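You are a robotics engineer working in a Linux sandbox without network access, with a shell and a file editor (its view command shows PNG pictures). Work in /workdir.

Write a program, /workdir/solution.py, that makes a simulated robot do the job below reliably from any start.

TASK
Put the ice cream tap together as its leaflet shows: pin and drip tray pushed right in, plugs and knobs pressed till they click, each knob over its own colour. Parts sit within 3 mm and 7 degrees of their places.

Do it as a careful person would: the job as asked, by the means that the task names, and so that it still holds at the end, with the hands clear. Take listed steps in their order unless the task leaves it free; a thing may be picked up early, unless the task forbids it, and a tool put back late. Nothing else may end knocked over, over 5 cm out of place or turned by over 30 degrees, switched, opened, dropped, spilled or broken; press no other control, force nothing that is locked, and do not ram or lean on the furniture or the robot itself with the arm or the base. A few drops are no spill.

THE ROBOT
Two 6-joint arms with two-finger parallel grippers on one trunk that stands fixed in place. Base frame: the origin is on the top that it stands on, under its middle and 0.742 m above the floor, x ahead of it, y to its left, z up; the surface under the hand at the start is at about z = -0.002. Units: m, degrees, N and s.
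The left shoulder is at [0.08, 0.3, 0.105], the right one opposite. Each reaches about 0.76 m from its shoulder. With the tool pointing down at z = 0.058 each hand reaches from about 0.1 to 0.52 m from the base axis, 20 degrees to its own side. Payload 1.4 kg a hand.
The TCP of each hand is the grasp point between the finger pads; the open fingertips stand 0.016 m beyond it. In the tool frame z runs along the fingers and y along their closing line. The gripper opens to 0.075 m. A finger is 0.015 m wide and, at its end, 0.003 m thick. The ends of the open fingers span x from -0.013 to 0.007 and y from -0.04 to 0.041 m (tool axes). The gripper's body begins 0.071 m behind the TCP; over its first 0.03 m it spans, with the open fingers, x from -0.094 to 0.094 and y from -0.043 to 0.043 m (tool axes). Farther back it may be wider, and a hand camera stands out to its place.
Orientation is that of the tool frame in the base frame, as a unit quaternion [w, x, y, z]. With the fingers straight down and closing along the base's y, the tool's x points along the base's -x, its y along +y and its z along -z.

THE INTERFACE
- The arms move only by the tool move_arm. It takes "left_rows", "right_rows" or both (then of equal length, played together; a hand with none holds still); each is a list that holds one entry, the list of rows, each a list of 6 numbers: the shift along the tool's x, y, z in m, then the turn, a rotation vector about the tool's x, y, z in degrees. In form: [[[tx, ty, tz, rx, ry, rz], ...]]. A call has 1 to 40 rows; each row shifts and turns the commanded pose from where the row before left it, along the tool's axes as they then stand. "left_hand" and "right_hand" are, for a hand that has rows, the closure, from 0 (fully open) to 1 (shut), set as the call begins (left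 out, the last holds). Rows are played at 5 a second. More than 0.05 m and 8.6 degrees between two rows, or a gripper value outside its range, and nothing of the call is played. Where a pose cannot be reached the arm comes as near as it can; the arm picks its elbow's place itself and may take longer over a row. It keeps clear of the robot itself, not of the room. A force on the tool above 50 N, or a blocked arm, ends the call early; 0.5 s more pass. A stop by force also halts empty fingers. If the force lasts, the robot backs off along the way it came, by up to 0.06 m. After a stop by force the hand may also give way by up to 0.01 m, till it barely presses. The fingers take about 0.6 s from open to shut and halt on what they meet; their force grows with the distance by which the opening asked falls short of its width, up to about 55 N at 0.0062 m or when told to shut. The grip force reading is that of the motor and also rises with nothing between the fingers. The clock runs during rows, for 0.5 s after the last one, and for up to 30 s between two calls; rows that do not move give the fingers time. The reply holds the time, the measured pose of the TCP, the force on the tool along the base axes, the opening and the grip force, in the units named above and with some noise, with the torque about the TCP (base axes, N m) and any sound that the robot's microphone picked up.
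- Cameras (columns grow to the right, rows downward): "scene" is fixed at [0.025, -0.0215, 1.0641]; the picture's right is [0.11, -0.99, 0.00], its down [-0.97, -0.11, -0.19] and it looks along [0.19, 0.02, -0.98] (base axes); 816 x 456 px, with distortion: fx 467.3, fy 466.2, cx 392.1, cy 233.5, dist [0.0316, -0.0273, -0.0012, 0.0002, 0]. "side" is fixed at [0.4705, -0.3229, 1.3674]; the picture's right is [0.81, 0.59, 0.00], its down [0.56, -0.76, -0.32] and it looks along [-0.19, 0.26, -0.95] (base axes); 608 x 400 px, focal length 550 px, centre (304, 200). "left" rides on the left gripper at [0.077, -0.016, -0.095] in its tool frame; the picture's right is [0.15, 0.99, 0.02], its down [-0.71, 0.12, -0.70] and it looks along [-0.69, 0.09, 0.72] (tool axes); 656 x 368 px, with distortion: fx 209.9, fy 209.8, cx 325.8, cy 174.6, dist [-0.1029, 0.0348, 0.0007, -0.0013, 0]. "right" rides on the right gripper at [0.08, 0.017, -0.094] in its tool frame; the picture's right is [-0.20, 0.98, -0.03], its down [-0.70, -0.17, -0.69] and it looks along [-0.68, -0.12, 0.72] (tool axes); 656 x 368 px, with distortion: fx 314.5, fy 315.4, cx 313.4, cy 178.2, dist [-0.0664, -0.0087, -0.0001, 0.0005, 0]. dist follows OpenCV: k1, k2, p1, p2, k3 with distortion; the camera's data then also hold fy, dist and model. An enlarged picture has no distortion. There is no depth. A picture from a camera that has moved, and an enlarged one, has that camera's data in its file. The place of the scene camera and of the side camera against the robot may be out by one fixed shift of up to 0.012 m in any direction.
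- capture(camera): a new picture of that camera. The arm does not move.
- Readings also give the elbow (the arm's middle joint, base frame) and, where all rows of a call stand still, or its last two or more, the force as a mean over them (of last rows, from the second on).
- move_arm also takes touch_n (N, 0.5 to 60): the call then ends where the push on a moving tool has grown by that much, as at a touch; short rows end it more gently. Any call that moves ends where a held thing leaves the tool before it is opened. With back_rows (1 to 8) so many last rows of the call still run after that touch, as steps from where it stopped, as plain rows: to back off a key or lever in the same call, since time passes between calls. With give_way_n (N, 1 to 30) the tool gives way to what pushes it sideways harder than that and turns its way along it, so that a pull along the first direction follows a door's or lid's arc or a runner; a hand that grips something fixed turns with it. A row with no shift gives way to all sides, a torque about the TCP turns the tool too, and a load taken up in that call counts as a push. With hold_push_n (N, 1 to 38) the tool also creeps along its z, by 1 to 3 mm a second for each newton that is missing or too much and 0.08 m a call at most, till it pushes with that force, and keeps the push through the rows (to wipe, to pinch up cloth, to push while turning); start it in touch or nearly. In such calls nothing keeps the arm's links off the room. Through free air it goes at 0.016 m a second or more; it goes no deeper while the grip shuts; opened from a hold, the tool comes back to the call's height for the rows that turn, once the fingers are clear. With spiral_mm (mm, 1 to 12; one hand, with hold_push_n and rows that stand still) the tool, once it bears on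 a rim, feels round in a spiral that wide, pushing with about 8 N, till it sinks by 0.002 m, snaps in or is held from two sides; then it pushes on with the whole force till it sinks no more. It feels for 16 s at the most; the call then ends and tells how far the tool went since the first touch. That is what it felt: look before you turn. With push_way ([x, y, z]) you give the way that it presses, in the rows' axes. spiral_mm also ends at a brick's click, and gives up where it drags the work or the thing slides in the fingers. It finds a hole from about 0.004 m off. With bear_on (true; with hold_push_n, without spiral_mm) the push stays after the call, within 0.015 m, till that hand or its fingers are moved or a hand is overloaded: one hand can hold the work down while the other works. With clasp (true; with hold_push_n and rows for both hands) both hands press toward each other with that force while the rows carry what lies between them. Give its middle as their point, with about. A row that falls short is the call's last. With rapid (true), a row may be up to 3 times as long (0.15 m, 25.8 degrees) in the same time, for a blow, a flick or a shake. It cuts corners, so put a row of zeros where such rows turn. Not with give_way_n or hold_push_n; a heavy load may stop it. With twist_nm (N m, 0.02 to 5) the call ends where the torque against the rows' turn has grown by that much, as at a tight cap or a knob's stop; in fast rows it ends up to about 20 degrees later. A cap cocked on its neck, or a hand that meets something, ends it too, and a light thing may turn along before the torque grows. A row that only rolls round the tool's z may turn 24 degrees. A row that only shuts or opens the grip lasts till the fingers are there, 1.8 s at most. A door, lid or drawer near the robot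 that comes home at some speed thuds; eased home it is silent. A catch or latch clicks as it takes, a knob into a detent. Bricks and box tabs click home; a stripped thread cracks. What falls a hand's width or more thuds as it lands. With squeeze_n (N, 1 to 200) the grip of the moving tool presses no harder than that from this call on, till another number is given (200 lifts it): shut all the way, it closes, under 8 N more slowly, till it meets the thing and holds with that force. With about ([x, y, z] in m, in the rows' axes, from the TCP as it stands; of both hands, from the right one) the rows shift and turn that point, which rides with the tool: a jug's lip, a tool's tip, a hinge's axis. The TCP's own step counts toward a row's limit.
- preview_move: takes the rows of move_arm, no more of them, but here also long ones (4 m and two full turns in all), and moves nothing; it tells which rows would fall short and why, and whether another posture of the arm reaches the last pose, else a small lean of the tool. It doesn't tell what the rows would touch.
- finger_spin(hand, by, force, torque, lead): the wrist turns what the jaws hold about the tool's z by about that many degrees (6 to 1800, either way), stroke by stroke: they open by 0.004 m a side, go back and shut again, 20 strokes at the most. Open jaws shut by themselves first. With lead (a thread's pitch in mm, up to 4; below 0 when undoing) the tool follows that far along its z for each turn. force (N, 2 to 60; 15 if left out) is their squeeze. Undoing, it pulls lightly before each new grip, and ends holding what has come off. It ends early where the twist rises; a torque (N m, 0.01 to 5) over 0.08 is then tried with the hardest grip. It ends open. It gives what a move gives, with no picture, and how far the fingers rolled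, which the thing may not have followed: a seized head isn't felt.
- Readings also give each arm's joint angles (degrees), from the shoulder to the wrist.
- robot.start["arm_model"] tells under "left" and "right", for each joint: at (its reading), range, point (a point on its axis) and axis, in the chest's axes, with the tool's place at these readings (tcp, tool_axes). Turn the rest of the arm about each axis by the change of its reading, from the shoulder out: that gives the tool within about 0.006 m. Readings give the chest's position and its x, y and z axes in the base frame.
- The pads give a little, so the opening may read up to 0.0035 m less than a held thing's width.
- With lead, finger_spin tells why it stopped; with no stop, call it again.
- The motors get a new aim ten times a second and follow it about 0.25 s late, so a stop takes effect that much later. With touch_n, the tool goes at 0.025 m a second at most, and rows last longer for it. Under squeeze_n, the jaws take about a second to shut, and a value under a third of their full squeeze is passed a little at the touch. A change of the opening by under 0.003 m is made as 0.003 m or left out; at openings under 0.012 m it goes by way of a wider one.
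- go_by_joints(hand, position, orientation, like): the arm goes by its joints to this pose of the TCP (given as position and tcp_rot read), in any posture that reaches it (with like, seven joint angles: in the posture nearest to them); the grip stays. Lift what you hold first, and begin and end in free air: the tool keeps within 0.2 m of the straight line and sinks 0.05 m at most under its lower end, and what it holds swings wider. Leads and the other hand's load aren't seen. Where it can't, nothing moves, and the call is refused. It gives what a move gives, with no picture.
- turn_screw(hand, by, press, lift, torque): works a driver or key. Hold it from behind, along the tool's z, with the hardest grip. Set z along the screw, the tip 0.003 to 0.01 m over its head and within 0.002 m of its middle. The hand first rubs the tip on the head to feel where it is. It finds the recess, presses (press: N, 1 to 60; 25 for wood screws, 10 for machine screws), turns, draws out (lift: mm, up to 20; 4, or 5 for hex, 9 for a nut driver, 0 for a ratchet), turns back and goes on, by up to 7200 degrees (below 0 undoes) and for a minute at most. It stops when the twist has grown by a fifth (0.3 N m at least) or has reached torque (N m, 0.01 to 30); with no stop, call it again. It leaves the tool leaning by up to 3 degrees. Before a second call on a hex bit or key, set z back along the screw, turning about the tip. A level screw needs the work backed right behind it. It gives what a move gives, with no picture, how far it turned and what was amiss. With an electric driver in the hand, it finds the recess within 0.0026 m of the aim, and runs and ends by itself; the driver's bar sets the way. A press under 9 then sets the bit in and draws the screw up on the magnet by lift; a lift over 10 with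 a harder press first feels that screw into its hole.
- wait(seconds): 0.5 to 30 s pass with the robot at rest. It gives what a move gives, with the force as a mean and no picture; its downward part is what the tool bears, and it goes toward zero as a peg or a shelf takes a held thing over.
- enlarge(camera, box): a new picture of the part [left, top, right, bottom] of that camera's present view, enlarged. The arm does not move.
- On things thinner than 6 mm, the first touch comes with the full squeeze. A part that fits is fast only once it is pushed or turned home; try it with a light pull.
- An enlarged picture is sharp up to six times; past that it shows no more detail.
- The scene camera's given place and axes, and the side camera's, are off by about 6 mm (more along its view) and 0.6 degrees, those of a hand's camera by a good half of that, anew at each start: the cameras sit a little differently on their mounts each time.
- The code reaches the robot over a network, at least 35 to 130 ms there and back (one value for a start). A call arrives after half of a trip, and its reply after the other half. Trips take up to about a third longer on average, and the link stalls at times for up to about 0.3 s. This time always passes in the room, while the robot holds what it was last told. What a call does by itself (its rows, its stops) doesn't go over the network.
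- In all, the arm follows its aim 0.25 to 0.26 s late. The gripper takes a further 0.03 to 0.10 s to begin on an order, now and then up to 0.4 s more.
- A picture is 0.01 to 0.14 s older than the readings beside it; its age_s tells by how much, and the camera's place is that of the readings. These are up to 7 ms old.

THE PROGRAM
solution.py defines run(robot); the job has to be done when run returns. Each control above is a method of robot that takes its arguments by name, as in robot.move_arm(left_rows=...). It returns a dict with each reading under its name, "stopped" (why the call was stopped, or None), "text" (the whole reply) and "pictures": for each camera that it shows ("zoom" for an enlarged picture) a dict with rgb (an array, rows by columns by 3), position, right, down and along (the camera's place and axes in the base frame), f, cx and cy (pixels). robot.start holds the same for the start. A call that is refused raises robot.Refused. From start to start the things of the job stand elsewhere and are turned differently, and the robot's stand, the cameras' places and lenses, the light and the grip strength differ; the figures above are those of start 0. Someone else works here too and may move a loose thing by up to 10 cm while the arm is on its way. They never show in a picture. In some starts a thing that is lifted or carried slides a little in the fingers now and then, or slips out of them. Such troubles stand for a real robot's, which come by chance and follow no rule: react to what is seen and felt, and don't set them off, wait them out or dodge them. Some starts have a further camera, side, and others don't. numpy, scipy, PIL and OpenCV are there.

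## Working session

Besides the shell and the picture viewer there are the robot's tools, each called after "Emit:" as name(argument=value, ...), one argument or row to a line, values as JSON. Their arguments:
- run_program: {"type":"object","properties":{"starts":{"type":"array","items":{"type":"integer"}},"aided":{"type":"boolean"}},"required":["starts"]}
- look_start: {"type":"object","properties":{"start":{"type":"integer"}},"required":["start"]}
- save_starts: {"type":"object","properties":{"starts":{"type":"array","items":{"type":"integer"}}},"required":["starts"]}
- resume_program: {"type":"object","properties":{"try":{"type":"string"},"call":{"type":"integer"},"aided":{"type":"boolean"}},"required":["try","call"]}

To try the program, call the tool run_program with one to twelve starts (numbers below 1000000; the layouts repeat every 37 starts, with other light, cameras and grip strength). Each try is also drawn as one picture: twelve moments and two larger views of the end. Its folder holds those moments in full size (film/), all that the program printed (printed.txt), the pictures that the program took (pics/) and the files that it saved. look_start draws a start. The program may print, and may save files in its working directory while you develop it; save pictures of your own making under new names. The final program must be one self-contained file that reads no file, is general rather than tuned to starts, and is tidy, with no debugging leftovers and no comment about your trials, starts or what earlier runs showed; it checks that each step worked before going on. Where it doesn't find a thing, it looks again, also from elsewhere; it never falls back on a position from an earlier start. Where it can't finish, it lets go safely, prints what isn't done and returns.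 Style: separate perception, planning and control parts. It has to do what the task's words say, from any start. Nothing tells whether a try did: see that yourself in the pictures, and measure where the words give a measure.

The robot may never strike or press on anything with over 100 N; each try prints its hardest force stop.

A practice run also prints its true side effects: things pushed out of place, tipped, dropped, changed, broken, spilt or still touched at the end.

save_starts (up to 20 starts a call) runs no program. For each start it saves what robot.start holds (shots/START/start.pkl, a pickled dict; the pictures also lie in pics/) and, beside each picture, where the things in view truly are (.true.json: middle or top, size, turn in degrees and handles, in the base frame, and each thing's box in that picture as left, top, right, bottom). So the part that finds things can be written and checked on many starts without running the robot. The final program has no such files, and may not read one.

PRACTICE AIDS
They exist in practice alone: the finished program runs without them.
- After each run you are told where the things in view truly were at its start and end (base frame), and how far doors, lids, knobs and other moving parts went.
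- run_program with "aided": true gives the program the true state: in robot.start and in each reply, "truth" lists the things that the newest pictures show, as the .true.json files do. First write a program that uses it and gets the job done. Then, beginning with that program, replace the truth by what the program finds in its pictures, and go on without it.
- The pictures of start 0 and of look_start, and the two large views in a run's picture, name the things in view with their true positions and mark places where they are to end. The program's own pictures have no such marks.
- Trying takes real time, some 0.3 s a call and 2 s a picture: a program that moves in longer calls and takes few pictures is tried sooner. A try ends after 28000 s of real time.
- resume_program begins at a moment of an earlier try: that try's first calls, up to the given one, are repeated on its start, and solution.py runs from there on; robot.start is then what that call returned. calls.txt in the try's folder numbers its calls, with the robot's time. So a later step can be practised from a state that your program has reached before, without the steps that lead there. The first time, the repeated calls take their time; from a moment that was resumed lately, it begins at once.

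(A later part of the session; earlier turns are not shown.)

```bash
cd /workdir && cat src/i_control.py src/g_world.py
```

```text
from h_planning import *

# ======================================================================================
# Control: one arm
# ======================================================================================


class Setback(Exception):
    """A step did not work out; the bench has to be looked over before going on."""


class Driver:
    """Moves one arm. The arm trails the pose that it is told (its aim), so small moves are made by
    shifting the aim by what the readings still lack."""

    STIFFNESS = np.array([80.0, 80, 80, 10, 10, 10])

    def __init__(self, robot, world, arm):
        self.robot, self.world, self.arm = robot, world, arm
        self.aim, self.aim_known, self.clicks = arm.read, True, 0
        self.band = np.array([[-0.3, -0.7, -0.4, -0.6, -0.3, -0.3], [0.3, 0.4, 0.6, 0.2, 0.3, 0.3]]) * DEG

    @property
    def aimed(self):
        return self.arm.kinematics.solve(self.aim)[0]

    @property
    def lag(self):
        return self.aimed - self.arm.q

    def send(self, poses, width=None):
        """Plays these poses as rows, and one more that stands still."""
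        hand, poses = self.arm.hand, list(poses) + [poses[-1]]
        for first in range(0, len(poses), 40):
            batch = poses[first:first + 40]
            rows = [(twist_between(a, b) / [1, 1, 1, DEG, DEG, DEG]).tolist() for a, b in zip([self.aim] + batch, batch)]
            options = {hand + '_rows': [rows]}
            if width is not None and first == 0:
                options[hand + '_hand'] = float(np.clip(1 - width / WIDE_OPEN, 0, 1))
            self.aim = batch[-1]
            self.call(self.robot.move_arm, **options)

    def call(self, control, **options):
        try:
            reply = control(**options)
            self.world.note(reply)
            self.clicks += 'click' in reply['text']
            trouble = reply['stopped'] or next((str(reply[key]) for key in reply if 'out of reach' in key), None)
        except self.robot.Refused as refusal:
            trouble = str(refusal)
        if trouble:
            self.aim, self.aim_known = self.arm.read, False
            raise Setback('the %s arm was stopped: %s' % (self.arm.hand, trouble))

    def renew_aim(self):
        """After a stop the aim is only roughly known. In free air, this sets it afresh."""
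        if not self.aim_known:
            x, y, z, w = Rotation.from_matrix(self.aim[:3, :3]).as_quat().tolist()
            self.call(self.robot.go_by_joints, hand=self.arm.hand, position=self.aim[:3, 3].tolist(), orientation=[w, x, y, z])
            self.aim_known = True
            log('renewed', (self.lag / DEG).round(2))  # DEV

    def follow(self, postures, width=None):
        """Goes through these postures, slowly at both ends."""
        kinematics = self.arm.kinematics
        postures = np.clip(postures, kinematics.low + 0.3 * DEG, kinematics.high - 0.3 * DEG)
        poses = kinematics.forward(joint_path(np.vstack([self.aimed, postures]), 0.5 * DEG))
        steps = np.array([twist_between(a, b) for a, b in zip(poses, poses[1:])])
        rows = np.cumsum(np.maximum(np.linalg.norm(steps[:, :3], axis=1) / 0.042,
                                    np.linalg.norm(steps[:, 3:], axis=1) / (7.3 * DEG)))
        marks = [0.25]
        while marks[-1] < rows[-1]:
            marks.append(marks[-1] + min(1.0, 0.25 + 0.3 * min(marks[-1], rows[-1] - marks[-1])))
        self.send(poses[np.searchsorted(rows, marks, 'right')], width)

    def grip(self, width):
        self.send([self.aim] * 4, width)

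    def nudge(self, tool, free=True):
        """Shifts the aim by what the joints lack to this pose of the tool. A joint stays put within a band
        of lags, so the lag skips most of that band where the joint is to turn back. Moves in `free` air
        tell where the band's edges lie."""
        arm, start, lag = self.arm, self.arm.q, self.lag
        goal, room = arm.joints_for(tool)
        if room < -1.5 * DEG:
            raise Setback('the %s arm cannot reach there' % arm.hand)
        low, high = self.band.mean(0) + np.outer([-1, 1], np.maximum(np.ptp(self.band, axis=0) / 2 - 0.18 * DEG, 0))
        self.follow([goal + np.select([goal > start + 0.06 * DEG, goal < start - 0.06 * DEG],
                                      [np.maximum(lag, high), np.minimum(lag, low)], lag)])
        for side, moved in enumerate((arm.q < start - 0.25 * DEG, arm.q > start + 0.25 * DEG)):
            change = 0.3 * np.clip(self.lag - self.band[side], -DEG, DEG) * (moved & free)
            self.band[side] += change
            self.band[1 - side] += 0.3 * change

    def settle(self, tool, tolerance, point=PINCH[:3, 3], way=np.zeros(3), tries=4):
        """Nudges till a point that rides with the tool is where this pose has it. A miss along `way`
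        counts little. Tells the miss."""
        for left in range(tries, -1, -1):
            miss = apply(self.arm.tool, point) - apply(tool, point)
            miss = norm(miss - 0.75 * way * (miss @ way))
            if miss < tolerance or not left:
                return miss
            self.nudge(tool)

    def glide(self, tool, step, free=True):
        """Goes straight to a pose, and corrects the way at each step."""
        start = self.arm.tool
        count = math.ceil(norm(tool[:3, 3] - start[:3, 3]) / step)
        for k in range(count):
            self.nudge(blend(start, tool, (k + 1) / count), free)

    def feed(self, tool, way, marks, most=10.0):
        """Goes on along a line through a pose, from mark to mark. Where that takes a push of more
        than `most`, or the tool stays behind, it stops. Tells how far the tool got."""
        force, lag, reached = self.arm.force, (self.aim - self.arm.read)[:3, 3], 0.0
        for before, mark in zip([0.0] + list(marks), marks):
            self.nudge(shift(way * min(mark, reached + max(1.5 * (mark - before), 3 * MM))) @ tool, False)
            reached = (self.arm.tool - tool)[:3, 3] @ way
            push, behind = (force - self.arm.force) @ way, ((self.aim - self.arm.read)[:3, 3] - lag) @ way
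            log('  feed %.1f reached %.1f push %.1f behind %.1f off' % (mark / MM, reached / MM, push, behind / MM), (twist_between(shift(way * reached) @ tool, self.arm.tool) / [MM, MM, MM, DEG, DEG, DEG]).round(1))  # DEV
            if push > most or behind > 0.018:
                break
        return reached

    def bear(self, posture, force):
        """Aims beyond a posture by as much as makes the fingertips push with that force."""
        wrench = np.append(force, np.cross(0.016 * self.arm.read[:3, 2], force))
        self.follow([posture + self.arm.kinematics.jacobian(self.arm.q).T @ wrench / self.STIFFNESS])

    def relax(self):
        """Takes the aim back to where the arm is, so that the hand presses on nothing."""
        self.follow([self.arm.q + self.band.mean(0)])

    def look(self, points=None, margin=0.0):
        """A picture of these points and a margin round them, or of the wide field ahead of the fingers."""
        lens = self.arm.lens
        size, centre = np.array(np.shape(lens['rgb'])[1::-1]), np.array([lens['cx'], lens['cy']])
        if points is None:
            half = min(size[0] / 2, 1.1 * lens['f']) * size / size[0]
            middle = centre - [0, 0.33 * lens['f']]
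        else:
            local = apply(inverse(self.arm.tool @ self.arm.mount()), points)
            local = np.vstack([local + side * margin * (EX + EY) for side in (-1, 1)])
            flat = np.clip(local[:, :2] / np.maximum(local[:, 2:], 0.02), -1.2, 1.2)
            square = (flat ** 2).sum(1, keepdims=True)
            pixels = np.clip(centre + lens['f'] * flat * (1 + square * (lens['dist'][0] + square * lens['dist'][1])), 0, size)
            half, middle = np.maximum(np.ptp(pixels, axis=0) / 2, 56), (pixels.min(0) + pixels.max(0)) / 2
        middle = np.clip(middle, half, size - half)
        picture = self.robot.enlarge(camera=self.arm.hand, box=[int(v) for v in (*(middle - half), *(middle + half))])
        return HandView(self.arm, picture['pictures']['zoom'])
from f_table import *

# ======================================================================================
# Perception: all that is known of the bench, and how new pictures change it
# ======================================================================================

PINCH = shift(10 * MM * EZ)
SEEN = 0.27


class World:
    def __init__(self, start):
        self.arms = [Arm(hand, start) for hand in HANDS]
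        self.calibration = Calibration(self.arms)
        self.shapes, self.flavours, self.tap_known = tap_shapes(), None, False
        self.parts, self.overview = [], None
        self.clutter, self.covered = np.zeros(MAP_SHAPE, np.float32), np.ones(MAP_SHAPE, bool)

    @property
    def table(self):
        return self.calibration.state[2]

    @property
    def scale(self):
        return self.calibration.scale

    def other(self, arm):
        return self.arms[arm is self.arms[0]]

    def on_tap(self, points):
        return apply(self.calibration.tap, np.asarray(points, float) * self.scale * MM)

    def way(self, seat):
        return self.calibration.tap[:3, :3] @ seat.way

    def seat_frame(self, seat, short=0.0):
        return self.calibration.tap @ pose(seat.axes, (seat.place - seat.way * short) * self.scale * MM)

    def offset(self, seat, part):
        """How far a part is short of its seat and beside the way in (mm), and by how much it is turned."""
        frame = inverse(self.calibration.tap) @ part.frame
        home = pose(seat.axes, seat.place)
        miss = apply(frame, seat.lead * self.scale * MM) / (self.scale * MM) - apply(home, seat.lead)
        axis = 2 if part.kind.fold > 2 else 0
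        turned = angle_between(frame[:3, axis], home[:3, axis])
        if part.kind.fold == 2:
            flipped = apply(frame, seat.lead * [-1, -1, 1] * self.scale * MM) / (self.scale * MM) - apply(home, seat.lead)
            miss, turned = (miss, turned) if turned < math.pi / 2 else (flipped, math.pi - turned)
        return -miss @ seat.way, norm(np.cross(miss, seat.way)), max(turned, angle_between(frame[:3, 2], home[:3, 2]))

    def loose(self, kind):
        return [part for part in self.parts if part.kind is kind and part.seat is None and part.in_hand is None]

    def tap_node(self, traced=False):
        return Node(self.calibration.tap, shapes=self.shapes, scale=self.scale, traced=traced)

    def part_nodes(self, without=None):
        return [part.node(self.scale) for part in self.parts if part is not without]

    def blockers(self, without=None):
        return [self.tap_node()] + self.part_nodes(without)

    def note(self, reply):
        for arm in self.arms:
            before = arm.q
            arm.note(reply)
            self.calibration.travelled(arm, norm(arm.q - before))
            if arm.held:
                arm.held.frame = arm.tool @ arm.held.in_hand

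    def heights(self, without=None):
        """The height of everything over the table, but for one part and for what the hands hold."""
        heights = self.clutter.copy()
        heights[footprint(ring(np.arange(12) * math.pi / 6) * 0.045)] = 0.7
        heights[footprint(self.on_tap(BASE))] = PLATE * MM * self.tap_known
        nodes = [self.tap_node()] * self.tap_known
        nodes += [part.node(self.scale) for part in self.parts if part is not without and part.in_hand is None]
        for node in nodes:
            centre, radius = ball_around(tuple(node.shapes))
            centre = apply(node.frame, centre * self.scale * MM)
            cells = np.argwhere(footprint(centre + corners((-1, -1, 0), (1, 1, 0)) * radius * self.scale * MM))
            eye = centre * [1, 1, 0] + EZ * (self.table + 20)
            tops = 20 * (1 - first_hit([node], eye, place_of(cells, self.table) - eye))
            np.maximum.at(heights, tuple(cells.T), tops)
        return heights

    # The tap and the arms

    def learn_cameras(self, views):
        for arm in self.arms:
            own = [view for view in views if view.arm is arm]
            arm.white = colour_cast(own)
            for view in own:
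                view.rgb /= arm.white.astype(np.float32)
            self.calibration.set_bracket(arm, find_bracket(arm, own))

    def sight_tap(self, view, play, frame=None, blockers=()):
        """The sighting of the tap in a view, as a list of one or none."""
        view.anchor(play)
        tap = Node(self.calibration.tap if frame is None else frame, shapes=self.shapes, scale=self.scale)
        fit([view], [tap] + list(blockers), min(play, 5 * MM), 0.3 * MM)
        if tap.points > 50: log('  tap', view.arm.hand, round(tap.support, 2), tap.points, (self.calibration.miss(self.calibration.state, view.sighting(tap)) / [MM, MM, MM, DEG, DEG, DEG]).round(1))  # DEV
        return [view.sighting(tap)] * (tap.support > 0.36 and tap.points > 50)

    def absorb(self, sightings, rounds=2):
        """Refines the calibration; the parts in the tap go with the tap."""
        before = self.calibration.tap
        self.calibration.absorb(sightings, rounds)
        self.carry_with_tap(before)

    def carry_with_tap(self, before):
        for part in self.parts:
            if part.seat:
                part.frame = self.calibration.tap @ inverse(before) @ part.frame

    def find_tap(self, views):
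        """Finds the tap wherever it stands. Tells whether it was seen."""
        sightings, frame = [], None
        for view in views:
            view.anchor()
            rough = spot_tap(view, self.table, self.scale)
            found = [] if rough is None else self.sight_tap(view, 20 * MM, rough)
            sightings, frame = sightings + found, rough if found else frame
        if sightings:
            before = self.calibration.tap
            self.calibration.state[[0, 1, 3]] = *frame[:2, 3], heading(frame[:3, 0])
            self.calibration.loosen_tap(0.05)
            self.carry_with_tap(before)
            self.absorb(sightings, 6)
            self.tap_known = True
        return bool(sightings)

    def track_tap(self, views, play=4 * MM, blockers=()):
        """Refines the calibration by those views that show the tap. Tells how many did."""
        blockers = self.part_nodes() + list(blockers)
        sightings = [found for view in views for found in self.sight_tap(view, play, blockers=blockers)]
        self.absorb(sightings, 2 + 2 * (len(views) > 2))
        for view in views:
            view.anchor()
        return len(sightings)

    def read_labels(self, views):
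        """The flavours of the three labels from left to right, or None where the views leave it open."""
        likes, blockers = np.zeros((3, 3)), self.blockers()
        spots = np.array([(FRONT - 1, y, TOP - 24.3 + z) for y in range(-20, 21, 4) for z in (-11, -8, 8, 11)])
        for view, (row, y) in itertools.product(views, enumerate(ROWS)):
            points, eye = self.on_tap(spots + EY * y), view.camera.frame[:3, 3]
            pixels = view.project(points)
            shown = view.shows(pixels) & (first_hit(blockers + view.gripper, eye, points - eye) > 1)
            if unit(points[0] - eye) @ self.calibration.tap[:3, 0] > 0.25:
                likes[row] += [np.mean(likeness(sample(view.rgb, pixels), flavour) * shown) for flavour in FLAVOURS]
        rated = sorted((likes[range(3), order].sum(), order) for order in itertools.permutations(range(3)))
        if rated[-1][0] > 1.3 * rated[-2][0] + 0.3:
            self.flavours = [FLAVOURS[k] for k in rated[-1][1]]
            self.shapes = tap_shapes(self.flavours)
        return self.flavours

    # The table

    def take_stock(self, views):
        """Starts afresh with the loose parts that a round of views shows."""
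        self.overview = Overview(views, self.tap_node(), self.table)
        self.parts = [part for part in self.parts if part.seat]
        for kind in STOCK:
            wanted = self.missing(kind)
            if wanted:
                rests = [0] if kind is LEVER else range(len(kind.rests))
                self.parts += find_parts(self.overview, kind, wanted, self.scale, self.explained(3 * MM), rests)[:wanted]
        self.draw_map()

    def missing(self, kind):
        return STOCK[kind] - sum(part.kind is kind for part in self.parts)

    def explained(self, margin):
        mask = footprint(self.on_tap(BASE), margin)
        for arm in self.arms:
            mask |= footprint(arm.kinematics.base + corners((-0.037, -0.1, 0), (0.037, 0.1, 0)), margin)
        for part in self.parts:
            mask |= footprint(part.skin(self.scale), margin)
        return mask

    def draw_map(self):
        self.clutter, self.covered = self.overview.heights(self.explained(13 * MM))
        for arm in self.arms:
            foot = footprint(arm.kinematics.base + ring(np.arange(12) * math.pi / 6) * [0.08, 0.14, 0])
            self.clutter[foot] = np.minimum(self.clutter[foot], 0.02)

    def recognise(self, kind, views, place, radius, expected=None):
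        """The part of this kind that close views show near a place on the table, or None."""
        blockers = self.blockers(expected)
        part = match_part(kind, views, np.array([*place[:2], self.table]), radius, self.scale, blockers,
                          range(len(kind.rests)))
        if expected:
            same = refine_part(expected, views, self.scale, blockers, 5 * MM)
            part = same if same.support > part.support - 0.02 else part
        log('recognise', kind.name, round(part.support, 2), part.rest, part.middle(self.scale), expected and (round(same.support, 2), (twist_between(expected.frame, part.frame) / [MM, MM, MM, DEG, DEG, DEG]).round(1)))  # DEV
        show('rec', views, [part.node(self.scale, [])] + blockers)  # DEV
        return part if part.support > 0.4 else None

    # Parts in a hand and in the tap

    def watch_held(self, views, slack):
        """Refines how the part lies in the hand that took the first view. `slack` (1 at most) is how
        unsure that is. Tells how well the views bear it out."""
        arm = views[0].arm
        part, best = arm.held, None
        spread = np.array([4 * MM, 0.7 * MM, 4 * MM, 2 * DEG, 8 * DEG, 2 * DEG])
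        own_spread = np.array([0, 0, 0, 0, 0, 10 * DEG * (part.kind is LEVER)])
        guesses = [(0, 3 + 4 * slack, slack), (0, 12, 1)] + [(tilt, 8, 1) for tilt in (-15, 15, -35, 35)]
        for count, (tilt, reach, leeway) in enumerate(guesses):
            for view in views:
                view.anchor(0.5 * MM * (len(views) > 1))
            grip = Node(PINCH @ pose(rot_about(1, tilt * DEG)), spread * leeway, parent=views[0].tool)
            held = Node(inverse(PINCH) @ part.in_hand, own_spread * leeway, part.kind.shapes, self.scale, parent=grip)
            held.shaded = True
            scene = [self.tap_node(len(views) > 1)] + self.part_nodes(part) + views[0].gripper
            fit(views, [held] + scene, reach * MM)
            if best is None or held.support > best.support + 0.05:
                best = held
            if count and best.support > 0.45:
                break
        log('held', round(best.support, 2), best.points, (twist_between(inverse(PINCH), inverse(PINCH) @ inverse(arm.tool_at(views[0].q)) @ best.frame @ inverse(part.in_hand)) / [MM, MM, MM, DEG, DEG, DEG]).round(1))  # DEV
        show('held', views, [best] + scene)  # DEV
        if best.support > SEEN:
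            part.in_hand = inverse(arm.tool_at(views[0].q)) @ best.frame
            part.frame = arm.tool @ part.in_hand
        return best.support

    def watch_seated(self, seat, views):
        """Refines where a part sits that was put in its seat. Tells how well the views bear it out."""
        part, best = seat.part, None
        way, short = self.way(seat), self.offset(seat, seat.part)[0]
        spread = np.column_stack([np.diag([1.5 * MM] * 3 + [3 * DEG] * 3), np.r_[way @ part.frame[:3, :3] * 0.01, 0, 0, 0]])
        blockers = self.blockers(part)
        for advance in sorted(np.arange(short, -8, -5), key=abs)[:14]:
            node = Node(shift(way * advance * self.scale * MM) @ part.frame, spread, part.kind.shapes, self.scale)
            fit(views, [node] + blockers, 4 * MM)
            if best is None or node.support > best.support:
                best = node
        if best.support > SEEN:
            part.frame = best.frame
        log('seated', round(best.support, 2), best.points, np.array(self.offset(seat, part)) / [1, 1, DEG])  # DEV
        show('seated', views, [best] + blockers)  # DEV
        return best.support
```

```bash
cd /workdir && cat src/j_job.py
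```

```text
from i_control import *

# ======================================================================================
# Control: both arms at the job
# ======================================================================================

# Postures of the left arm that sweep the table, but for the first joint, and that joint's angles.
SWEEPS = (((-20, 14, 84, 20, 90), (12, -15, -42, -69)), ((8, -14, 84, -20, -90), (-50, -25, 0, 25, 50)))
SETBACKS = 3


def box_around(points, margin):
    return np.concatenate([point + corners([-margin] * 3, [margin] * 3) for point in np.reshape(points, (-1, 3))])


class Job:
    def __init__(self, robot):
        self.world = World(robot.start)
        self.drivers = {arm: Driver(robot, self.world, arm) for arm in self.world.arms}
        self.steps, self.surveys = [], 0

    # Getting about

    def space_for(self, arm, postures=()):
        other = self.world.other(arm)
        return Space(self.world).beside(other, [other.q, *postures], other.width, load_of(other, self.world.scale))

    def travel(self, arm, goal, width=None, ahead=(), make_way=True):
        """Takes an arm to a posture. The other arm makes way for that and for the postures ahead."""
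        driver, load = self.drivers[arm], load_of(arm, self.world.scale)
        space, breadth = self.space_for(arm), arm.width if width is None else width
        route = space.route(arm, arm.q, goal, breadth, load)
        if route is None or space.from_other_arm(*balls_of(arm, np.vstack([*route, *ahead]), breadth, load)).min() < 0.005:
            return make_way and self.park(self.world.other(arm)) and self.travel(arm, goal, width, ahead, False)
        up, across, down = route
        if len(up):
            driver.follow(up + driver.band.mean(0))
        driver.follow(across + driver.band.mean(0), width)
        if np.abs(across[-1] - arm.q).max() > 6 * DEG:
            driver.aim, driver.aim_known = arm.read, False
            raise Setback('the %s arm did not get where it was sent' % arm.hand)
        if len(down):
            driver.follow(down + driver.lag)
        log('travel', arm.hand, [len(leg) for leg in route], (goal / DEG).round(), 'lack', ((goal - arm.q) / DEG).round(1))  # DEV
        return True

    def park(self, arm):
        parked = norm(arm.q - PARK * arm.mirror) < 3 * DEG or self.travel(arm, PARK * arm.mirror, make_way=False)
        if parked:
            self.drivers[arm].renew_aim()
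        return parked

    def park_both(self):
        for arm in self.world.arms + self.world.arms[:1]:
            self.park(arm)

    def reach(self, arm, tools, width=None):
        """Takes an arm to the first of some tool poses, with room for the others."""
        postures = arm.joints_for(np.array(tools))[0]
        if not self.travel(arm, postures[0], width, postures[1:]):
            raise Setback('no free way for the %s arm' % arm.hand)
        return postures

    def face(self, arm, points, dislike, without=None, postures=None):
        """Takes an arm's camera to where it sees these points, clear of the other arm's postures.
        Gives the line of sight, or None."""
        world = self.world
        space = Space(world) if postures is None else self.space_for(arm, postures)
        blockers = world.blockers(without) + (world.overview.blockers[1:] if world.overview else [])
        for posture in plan_looks(space, arm, points, blockers, dislike):
            if self.travel(arm, posture, make_way=postures is None):
                return unit(points.mean(0) - (arm.tool @ arm.mount())[:3, 3])
        return None

    # Looking the bench over

    def survey(self):
        """Finds the tap, the loose parts and what else stands about. Each time it looks from new places."""
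        world, views = self.world, []
        turn = (0, 9, -9, 5, -5)[self.surveys % 5]
        for arm in world.arms:
            for rest, firsts in SWEEPS:
                for first in firsts:
                    if self.travel(arm, np.array([first + turn, *rest]) * DEG * arm.mirror, WIDE_OPEN):
                        views.append(self.drivers[arm].look())
            self.park(arm)
        if not self.surveys:
            world.learn_cameras(views)
        self.surveys += 1
        first_time = world.overview is None
        if (first_time or not world.track_tap(views, 6 * MM)) and not world.find_tap(views):
            raise Setback('the tap is not in sight')
        close = [view for arm in world.arms for view in self.circle_tap(arm, 3 if first_time else 1)]
        if first_time:
            world.find_tap(close)
        if not world.track_tap(views * first_time + close, 6 * MM):
            raise Setback('the tap is not in sight')
        log('cal', world.calibration.state[:5], *[(arm.errors / Arm.SPREAD).round(1) for arm in world.arms])  # DEV
        if not world.flavours and not world.read_labels(views + close):
            raise Setback('the labels cannot be read')
        dump('survey', (world, views + close))  # DEV
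        world.take_stock(views + close)
        log('stock', [(part.kind.name[:5], round(part.support, 2)) for part in world.parts])  # DEV
        self.clear_doubts()
        show_map(world)  # DEV

    def circle_tap(self, arm, count):
        """Views of what is behind the tap, of its front, and of its top."""
        top = [(x, y, TOP + 2) for x in (-10, 50) for y in (-75, 75)]
        behind = [(x, y, 25) for x in (85, 115) for y in (-100, -35, 35, 100)] + [(20, y, 25) for y in (-125, 125)]
        front = [(FRONT - 3, y, TOP - 25) for y in ROWS]
        sights, views = [], []
        for points, dip in ((behind + top, 70), (front + top, 35), (top, 50))[:count]:
            sight = self.face(arm, self.world.on_tap(points), unlike(sights, dip * DEG))
            if sight is not None:
                sights.append(sight)
                views.append(self.drivers[arm].look())
        self.park(arm)
        return views

    def inspect(self, kind, place, expected=None):
        """Looks closely, from two sides, for a part at a place."""
        world, sights, views = self.world, [], []
        points = apply(expected.frame, kind.cover * world.scale * MM) if expected else box_around(place + 0.02 * EZ, 0.015)
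        for arm in sorted(world.arms, key=lambda arm: norm(arm.kinematics.base - place)):
            while len(views) < 2:
                sight = self.face(arm, points, unlike(sights, 48 * DEG), expected)
                if sight is None:
                    break
                sights.append(sight)
                views.append(self.drivers[arm].look(points, 0.022 if expected else min(kind.radius, 100) * MM))
        return world.recognise(kind, views, place, 0.02, expected) if views else None

    def clear_doubts(self):
        """Inspects the parts that the wide views leave unsure, and the leads for those still missing."""
        world = self.world
        for part in [part for kind in STOCK for part in world.loose(kind) if part.support < 0.5]:
            seen = self.inspect(part.kind, part.middle(world.scale), part)
            world.parts = [other for other in world.parts if other is not part] + [seen] * bool(seen)
            world.draw_map()
        for kind in STOCK:
            known = world.explained(8 * MM)
            leads = [place for place in world.overview.leads(kind) if not known[cell_of(place)]] if world.missing(kind) else []
            leads = [place for place in leads if min(norm(place - arm.kinematics.base) for arm in world.arms) < 0.65]
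            for place in sorted(leads[:8], key=lambda place: norm(place - world.calibration.tap[:3, 3]))[:4]:
                seen = self.inspect(kind, place) if world.missing(kind) else None
                if seen and not world.explained(0)[cell_of(seen.middle(world.scale))]:
                    world.parts.append(seen)
                    world.draw_map()

    # Taking parts up and putting them down

    def pick(self, transfer):
        """Takes a part off the table. Gives False where it lies otherwise than the plan had it."""
        world, part, arm = self.world, transfer.part, transfer.arm
        driver, kind, planned = self.drivers[arm], part.kind, part.frame @ transfer.grasp
        points, width = apply(part.frame, kind.cover * world.scale * MM), opening(kind, world.scale)
        peek = plan_peek(Space(world), arm, backed_off(planned, HOVER), points, width)
        self.reach(arm, [peek, backed_off(planned, HOVER), planned], width)
        seen = world.recognise(kind, [driver.look(points, 0.02)], part.middle(world.scale), 0.015, part)
        if seen is None:
            raise Setback('the %s is not where it was' % kind.name)
        part.frame, part.rest = seen.frame, seen.rest
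        tool = min(part.frame @ kind.turns @ transfer.grasp, key=lambda option: norm(option - planned))
        if norm((tool - planned)[:3, 3]) > 8 * MM or norm(twist_between(planned, tool)[3:]) > 14 * DEG \
                or arm.joints_for(tool)[1] < 0:
            return False
        driver.glide(backed_off(tool, HOVER), 0.06)
        driver.settle(backed_off(tool, HOVER), 3 * MM)
        way = unit((tool - backed_off(tool, HOVER))[:3, 3])
        if driver.feed(backed_off(tool, HOVER), way, HOVER * np.array([0.3, 0.6, 0.85, 1])) < HOVER - 5 * MM:
            raise Setback('the fingers meet something over the %s' % kind.name)
        miss = driver.settle(tool, 1.3 * MM, tries=3)
        driver.grip(0.0)
        log('picked', kind.name, 'miss %.1f width %.1f' % (miss / MM, arm.width / MM))  # DEV
        if not -5 < arm.width / MM - kind.width * world.scale < 3.5:
            driver.grip(max(width, arm.width + 8 * MM))
            raise Setback('the fingers missed the %s' % kind.name)
        in_hand = inverse(arm.tool) @ part.frame
        grip = inverse(part.frame) @ tool @ PINCH
        part.in_hand, arm.held = shift(-EY * (in_hand @ grip)[1, 3]) @ in_hand, part
        driver.glide(backed_off(tool, HOVER), 0.025)
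        self.check_grip(arm)
        if world.watch_held([driver.look(part.skin(world.scale), 0.012)], 0.3) < SEEN:
            raise Setback('the %s is not seen in the fingers' % kind.name)
        return True

    def has_lost(self, arm):
        return arm.width < min(arm.held.kind.width - 4, 3) * MM

    def check_grip(self, arm):
        if self.has_lost(arm):
            raise Setback('the %s has slipped out of the fingers' % arm.held.kind.name)

    def let_go(self, arm, margin):
        driver, part = self.drivers[arm], arm.held
        driver.relax()
        part.in_hand, arm.held = None, None
        driver.grip(arm.width + (2 * margin + 1.5) * MM)
        driver.glide(backed_off(arm.tool, 0.02), 0.008)

    def put_down(self, arm, frames):
        """Puts the held part on the table, in whichever of these poses is easiest."""
        world, driver, part = self.world, self.drivers[arm], arm.held
        tool = plan_put_down(world, arm, np.array(frames))
        if tool is None:
            raise Setback('the %s cannot be put down as it is held' % part.kind.name)
        self.reach(arm, [backed_off(tool, HOVER), tool])
        self.check_grip(arm)
        frame = tool @ part.in_hand
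        world.watch_held([driver.look(part.skin(world.scale), 0.012)], 0.3)
        above = shift(8 * MM * EZ) @ frame @ inverse(part.in_hand)
        driver.glide(above, 0.018)
        driver.settle(above, 1.5 * MM)
        driver.feed(above, -EZ, np.array([3, 6, 8, 9]) * MM, 6)
        self.let_go(arm, 10)

    # Seating

    def post_witness(self, arm, postures, points, part):
        """Brings the other arm's camera to where it sees these points from another side. Gives the arms
        that can look."""
        other = self.world.other(arm)
        own_sight = unit(points.mean(0) - (arm.tool_at(postures[-1]) @ arm.mount())[:3, 3])
        return [arm] + [other] * (self.face(other, points, unlike([own_sight], 30 * DEG), part, postures) is not None)

    def views_of(self, lookers, points):
        """Views of some points at the tap; the calibration learns from them."""
        views = [self.drivers[arm].look(points, 0.04) for arm in lookers]
        self.world.calibration.loosen_tap(0.15 * MM)
        if not self.world.track_tap(views, blockers=views[0].gripper):
            raise Setback('the tap is not where it was')
        return views

    def insert(self, arm, seat):
        """Takes the held part into its seat as far as the fingers can, and lets go."""
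        world, driver, part = self.world, self.drivers[arm], arm.held
        size = world.scale * MM
        costs = seat_costs(world, Space(world), arm, seat, part.kind.turns @ inverse(part.in_hand))
        if np.isinf(costs.min()):
            raise Setback('the %s cannot be seated as it is held' % part.kind.name)
        part.in_hand = part.in_hand @ inverse(part.kind.turns[costs.argmin()])

        def tool_at(short):
            lift = 0.7 * MM * (part.kind in (LEVER, TRAY)) + 6 * MM * (short > seat.entry + 8 and not seat.way[2])
            return shift(EZ * lift) @ world.seat_frame(seat, short) @ inverse(part.in_hand)

        def shown():
            return np.vstack([apply(part.frame, np.array([seat.lead, part.kind.middle, seat.tail]) * size), mouth])

        def observe(slack):
            self.check_grip(arm)
            support = world.watch_held(self.views_of(lookers, shown()), slack)
            log('offset', np.array(world.offset(seat, part)) / [1, 1, DEG])  # DEV
            return support

        def line_up(short):
            for _ in range(4):
                driver.glide(tool_at(short), 0.007)
                miss = driver.settle(tool_at(short), 0.8 * MM, apply(part.in_hand, seat.lead * size), world.way(seat))
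                log('settled %.1f' % (miss / MM))  # DEV
                if observe(0.3) < SEEN:
                    raise Setback('the %s is not seen in the fingers' % part.kind.name)
                if world.offset(seat, part)[1] < 1.5:
                    return

        def back_out():
            depth = seat.entry + 8 - world.offset(seat, part)[0]
            driver.glide(shift(-world.way(seat) * max(depth, 1) * size) @ arm.tool, 0.006, False)

        postures = self.reach(arm, [tool_at(short) for short in (seat.entry + STANDOFF, seat.release, seat.entry)])
        mouth = apply(world.seat_frame(seat, seat.entry + 2), seat.lead * size)
        near = part.kind.cover[np.linalg.norm(part.kind.cover - seat.lead, axis=1) < 45]
        points = np.vstack([apply(world.seat_frame(seat, seat.entry + 3), near * size), [mouth] * 5])
        lookers = self.post_witness(arm, postures, points, part)
        observe(1.0)
        start = seat.entry + 4
        length = start - seat.release + 0.5
        marks = [mark for mark in (2, 4, 6, 8.5, 11.5, 15, *range(19, 200, 5)) if mark < length - 1] + [length] * 2
        try:
            for _ in range(4):
                line_up(start)
                driver.clicks = 0
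                driver.feed(tool_at(start), world.way(seat), np.array(marks) * size)
                driver.relax()
                observe(0.3)
                short, beside, turned = world.offset(seat, part)
                if short < seat.caught and beside < 6 and turned < 12 * DEG:
                    break
                back_out()
                observe(0.6)
            else:
                raise Setback('the %s does not go in' % part.kind.name)
        except Setback:
            back_out()
            raise
        part.seat, seat.part = seat, part
        self.let_go(arm, 6)
        seat.clicked = driver.clicks > 0
        self.judge(seat, self.views_of(lookers, shown()))

    def judge(self, seat, views):
        """Notes whether the part in a seat is home. Tells whether it was seen."""
        seen = self.world.watch_seated(seat, views) > SEEN
        short, beside, turned = self.world.offset(seat, seat.part)
        if seen:
            seat.done = short < 1.5 and (seat.clicked or not seat.clicks)
        return seen

    def push_home(self, seat):
        """Pushes a part with shut fingers till it is home, and has clicked where it should."""
        world, part = self.world, seat.part
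        size, way = world.scale * MM, world.way(seat)

        def tail():
            return apply(part.frame, seat.tail * size)

        planned, short = tail(), max(world.offset(seat, part)[0], 0)
        arm, touch = plan_push(world, part, planned, way, short * size)
        if arm is None:
            raise Setback('there is no room to push the %s' % part.kind.name)
        driver = self.drivers[arm]
        postures = self.reach(arm, [shift(way * ahead) @ touch for ahead in (-0.015, short * size, -0.015)], 0.0)
        lookers = self.post_witness(arm, postures, box_around(planned + way * (short * size + 0.005), 0.008), part)
        for force in (30, 42, 48, 0) if seat.clicks else (12, 25, 40, 0):
            self.judge(seat, self.views_of(lookers, [tail(), tail() + way * (short * size + 0.02)]))
            short = world.offset(seat, part)[0]
            if seat.done:
                return
            if not force:
                raise Setback('the %s does not go home' % part.kind.name)
            start = shift(tail() - planned - way * 0.005) @ touch
            driver.glide(start, 0.006)
            driver.settle(start, 1.0 * MM, way=way)
            free, driver.clicks = arm.force, 0
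            driver.feed(start, way, np.arange(3, short + 12, 3) * MM, 4)
            for push in np.arange(6, force + 1, 6):
                if driver.clicks:
                    break
                reached = (arm.tool - start)[:3, 3] @ way
                driver.bear(arm.joints_for(shift(way * reached) @ start)[0] + driver.band.mean(0), way * push)
                log('  press', push, arm.force - free, ((arm.tool - start)[:3, 3] / MM).round(1), (twist_between(start, arm.tool)[3:] / DEG).round(1))  # DEV
            seat.clicked |= driver.clicks > 0
            driver.relax()
            driver.glide(shift(-way * 0.016) @ arm.tool, 0.009)

    def fill(self, seats):
        """Fills one of these seats, the one farthest from where its parts lie."""
        world = self.world
        lying = [part.frame[:3, 3] for seat in seats for part in world.loose(seat.kind)]
        seats = sorted(seats, key=lambda seat: -sum(norm(world.on_tap(seat.place) - place) for place in lying))
        seats = [seat for seat in seats if world.loose(seat.kind)]
        if not seats:
            raise Setback('a part is not in sight')
        seats = [seat for seat in seats if seat.kind is seats[0].kind]
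        for attempt in range(7):
            transfers = plan_transfers(world, seats, 2.5 + 0.5 * attempt)
            if not transfers:
                break
            transfer = min(transfers, key=lambda option: seats.index(option.seat))
            log('transfer', transfer.part.kind.name, transfer.seat.place, transfer.arm.hand, round(transfer.cost, 1), 'lean', round(math.atan2(-transfer.grasp[2, 0], -transfer.grasp[2, 2]) / DEG), transfer.stopover is not None and transfer.stopover[:3, 3])  # DEV
            if not self.pick(transfer):
                continue
            if transfer.stopover is None:
                return self.insert(transfer.arm, transfer.seat)
            self.put_down(transfer.arm, [transfer.stopover])
        raise Setback('the %s cannot be brought to its seat' % seats[0].kind.name)

    # The whole job

    def begin(self):
        for arm, driver in self.drivers.items():
            raised = pose(tool_axes(0, 15 * DEG), arm.read[:3, 3] + [-0.085, 0, 0.07])
            driver.send([blend(arm.read, raised, share) for share in (0.2, 0.5, 0.8, 1)])
            driver.follow([PARK * arm.mirror])

    def clear_hands(self):
        """Puts down what the hands still hold, and parks them."""
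        world = self.world
        for arm, driver in self.drivers.items():
            driver.relax()
            if arm.held and self.has_lost(arm):
                world.parts.remove(arm.held)
                arm.held = None
            if arm.held:
                self.put_down(arm, [frame for frame, _ in stopovers(world, Space(world), arm.held.kind)])
        self.park_both()

    def assemble(self):
        self.steps = self.steps or leaflet_steps(self.world.flavours)
        for step in self.steps:
            while not all(seat.done for seat in step):
                checkpoint(self)  # DEV
                waiting = [seat for seat in step if seat.part and not seat.done]
                if waiting:
                    self.push_home(waiting[0])
                else:
                    self.fill([seat for seat in step if not seat.part])

    def work(self):
        for _ in range(SETBACKS):
            try:
                if self.surveys:
                    self.clear_hands()
                else:
                    self.begin()
                self.survey()
                self.assemble()
                break
            except Setback as setback:
                log('SETBACK', setback)  # DEV
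                print('Setback:', setback)
        self.clear_hands()


def run(robot):
    Job(robot).work()
```

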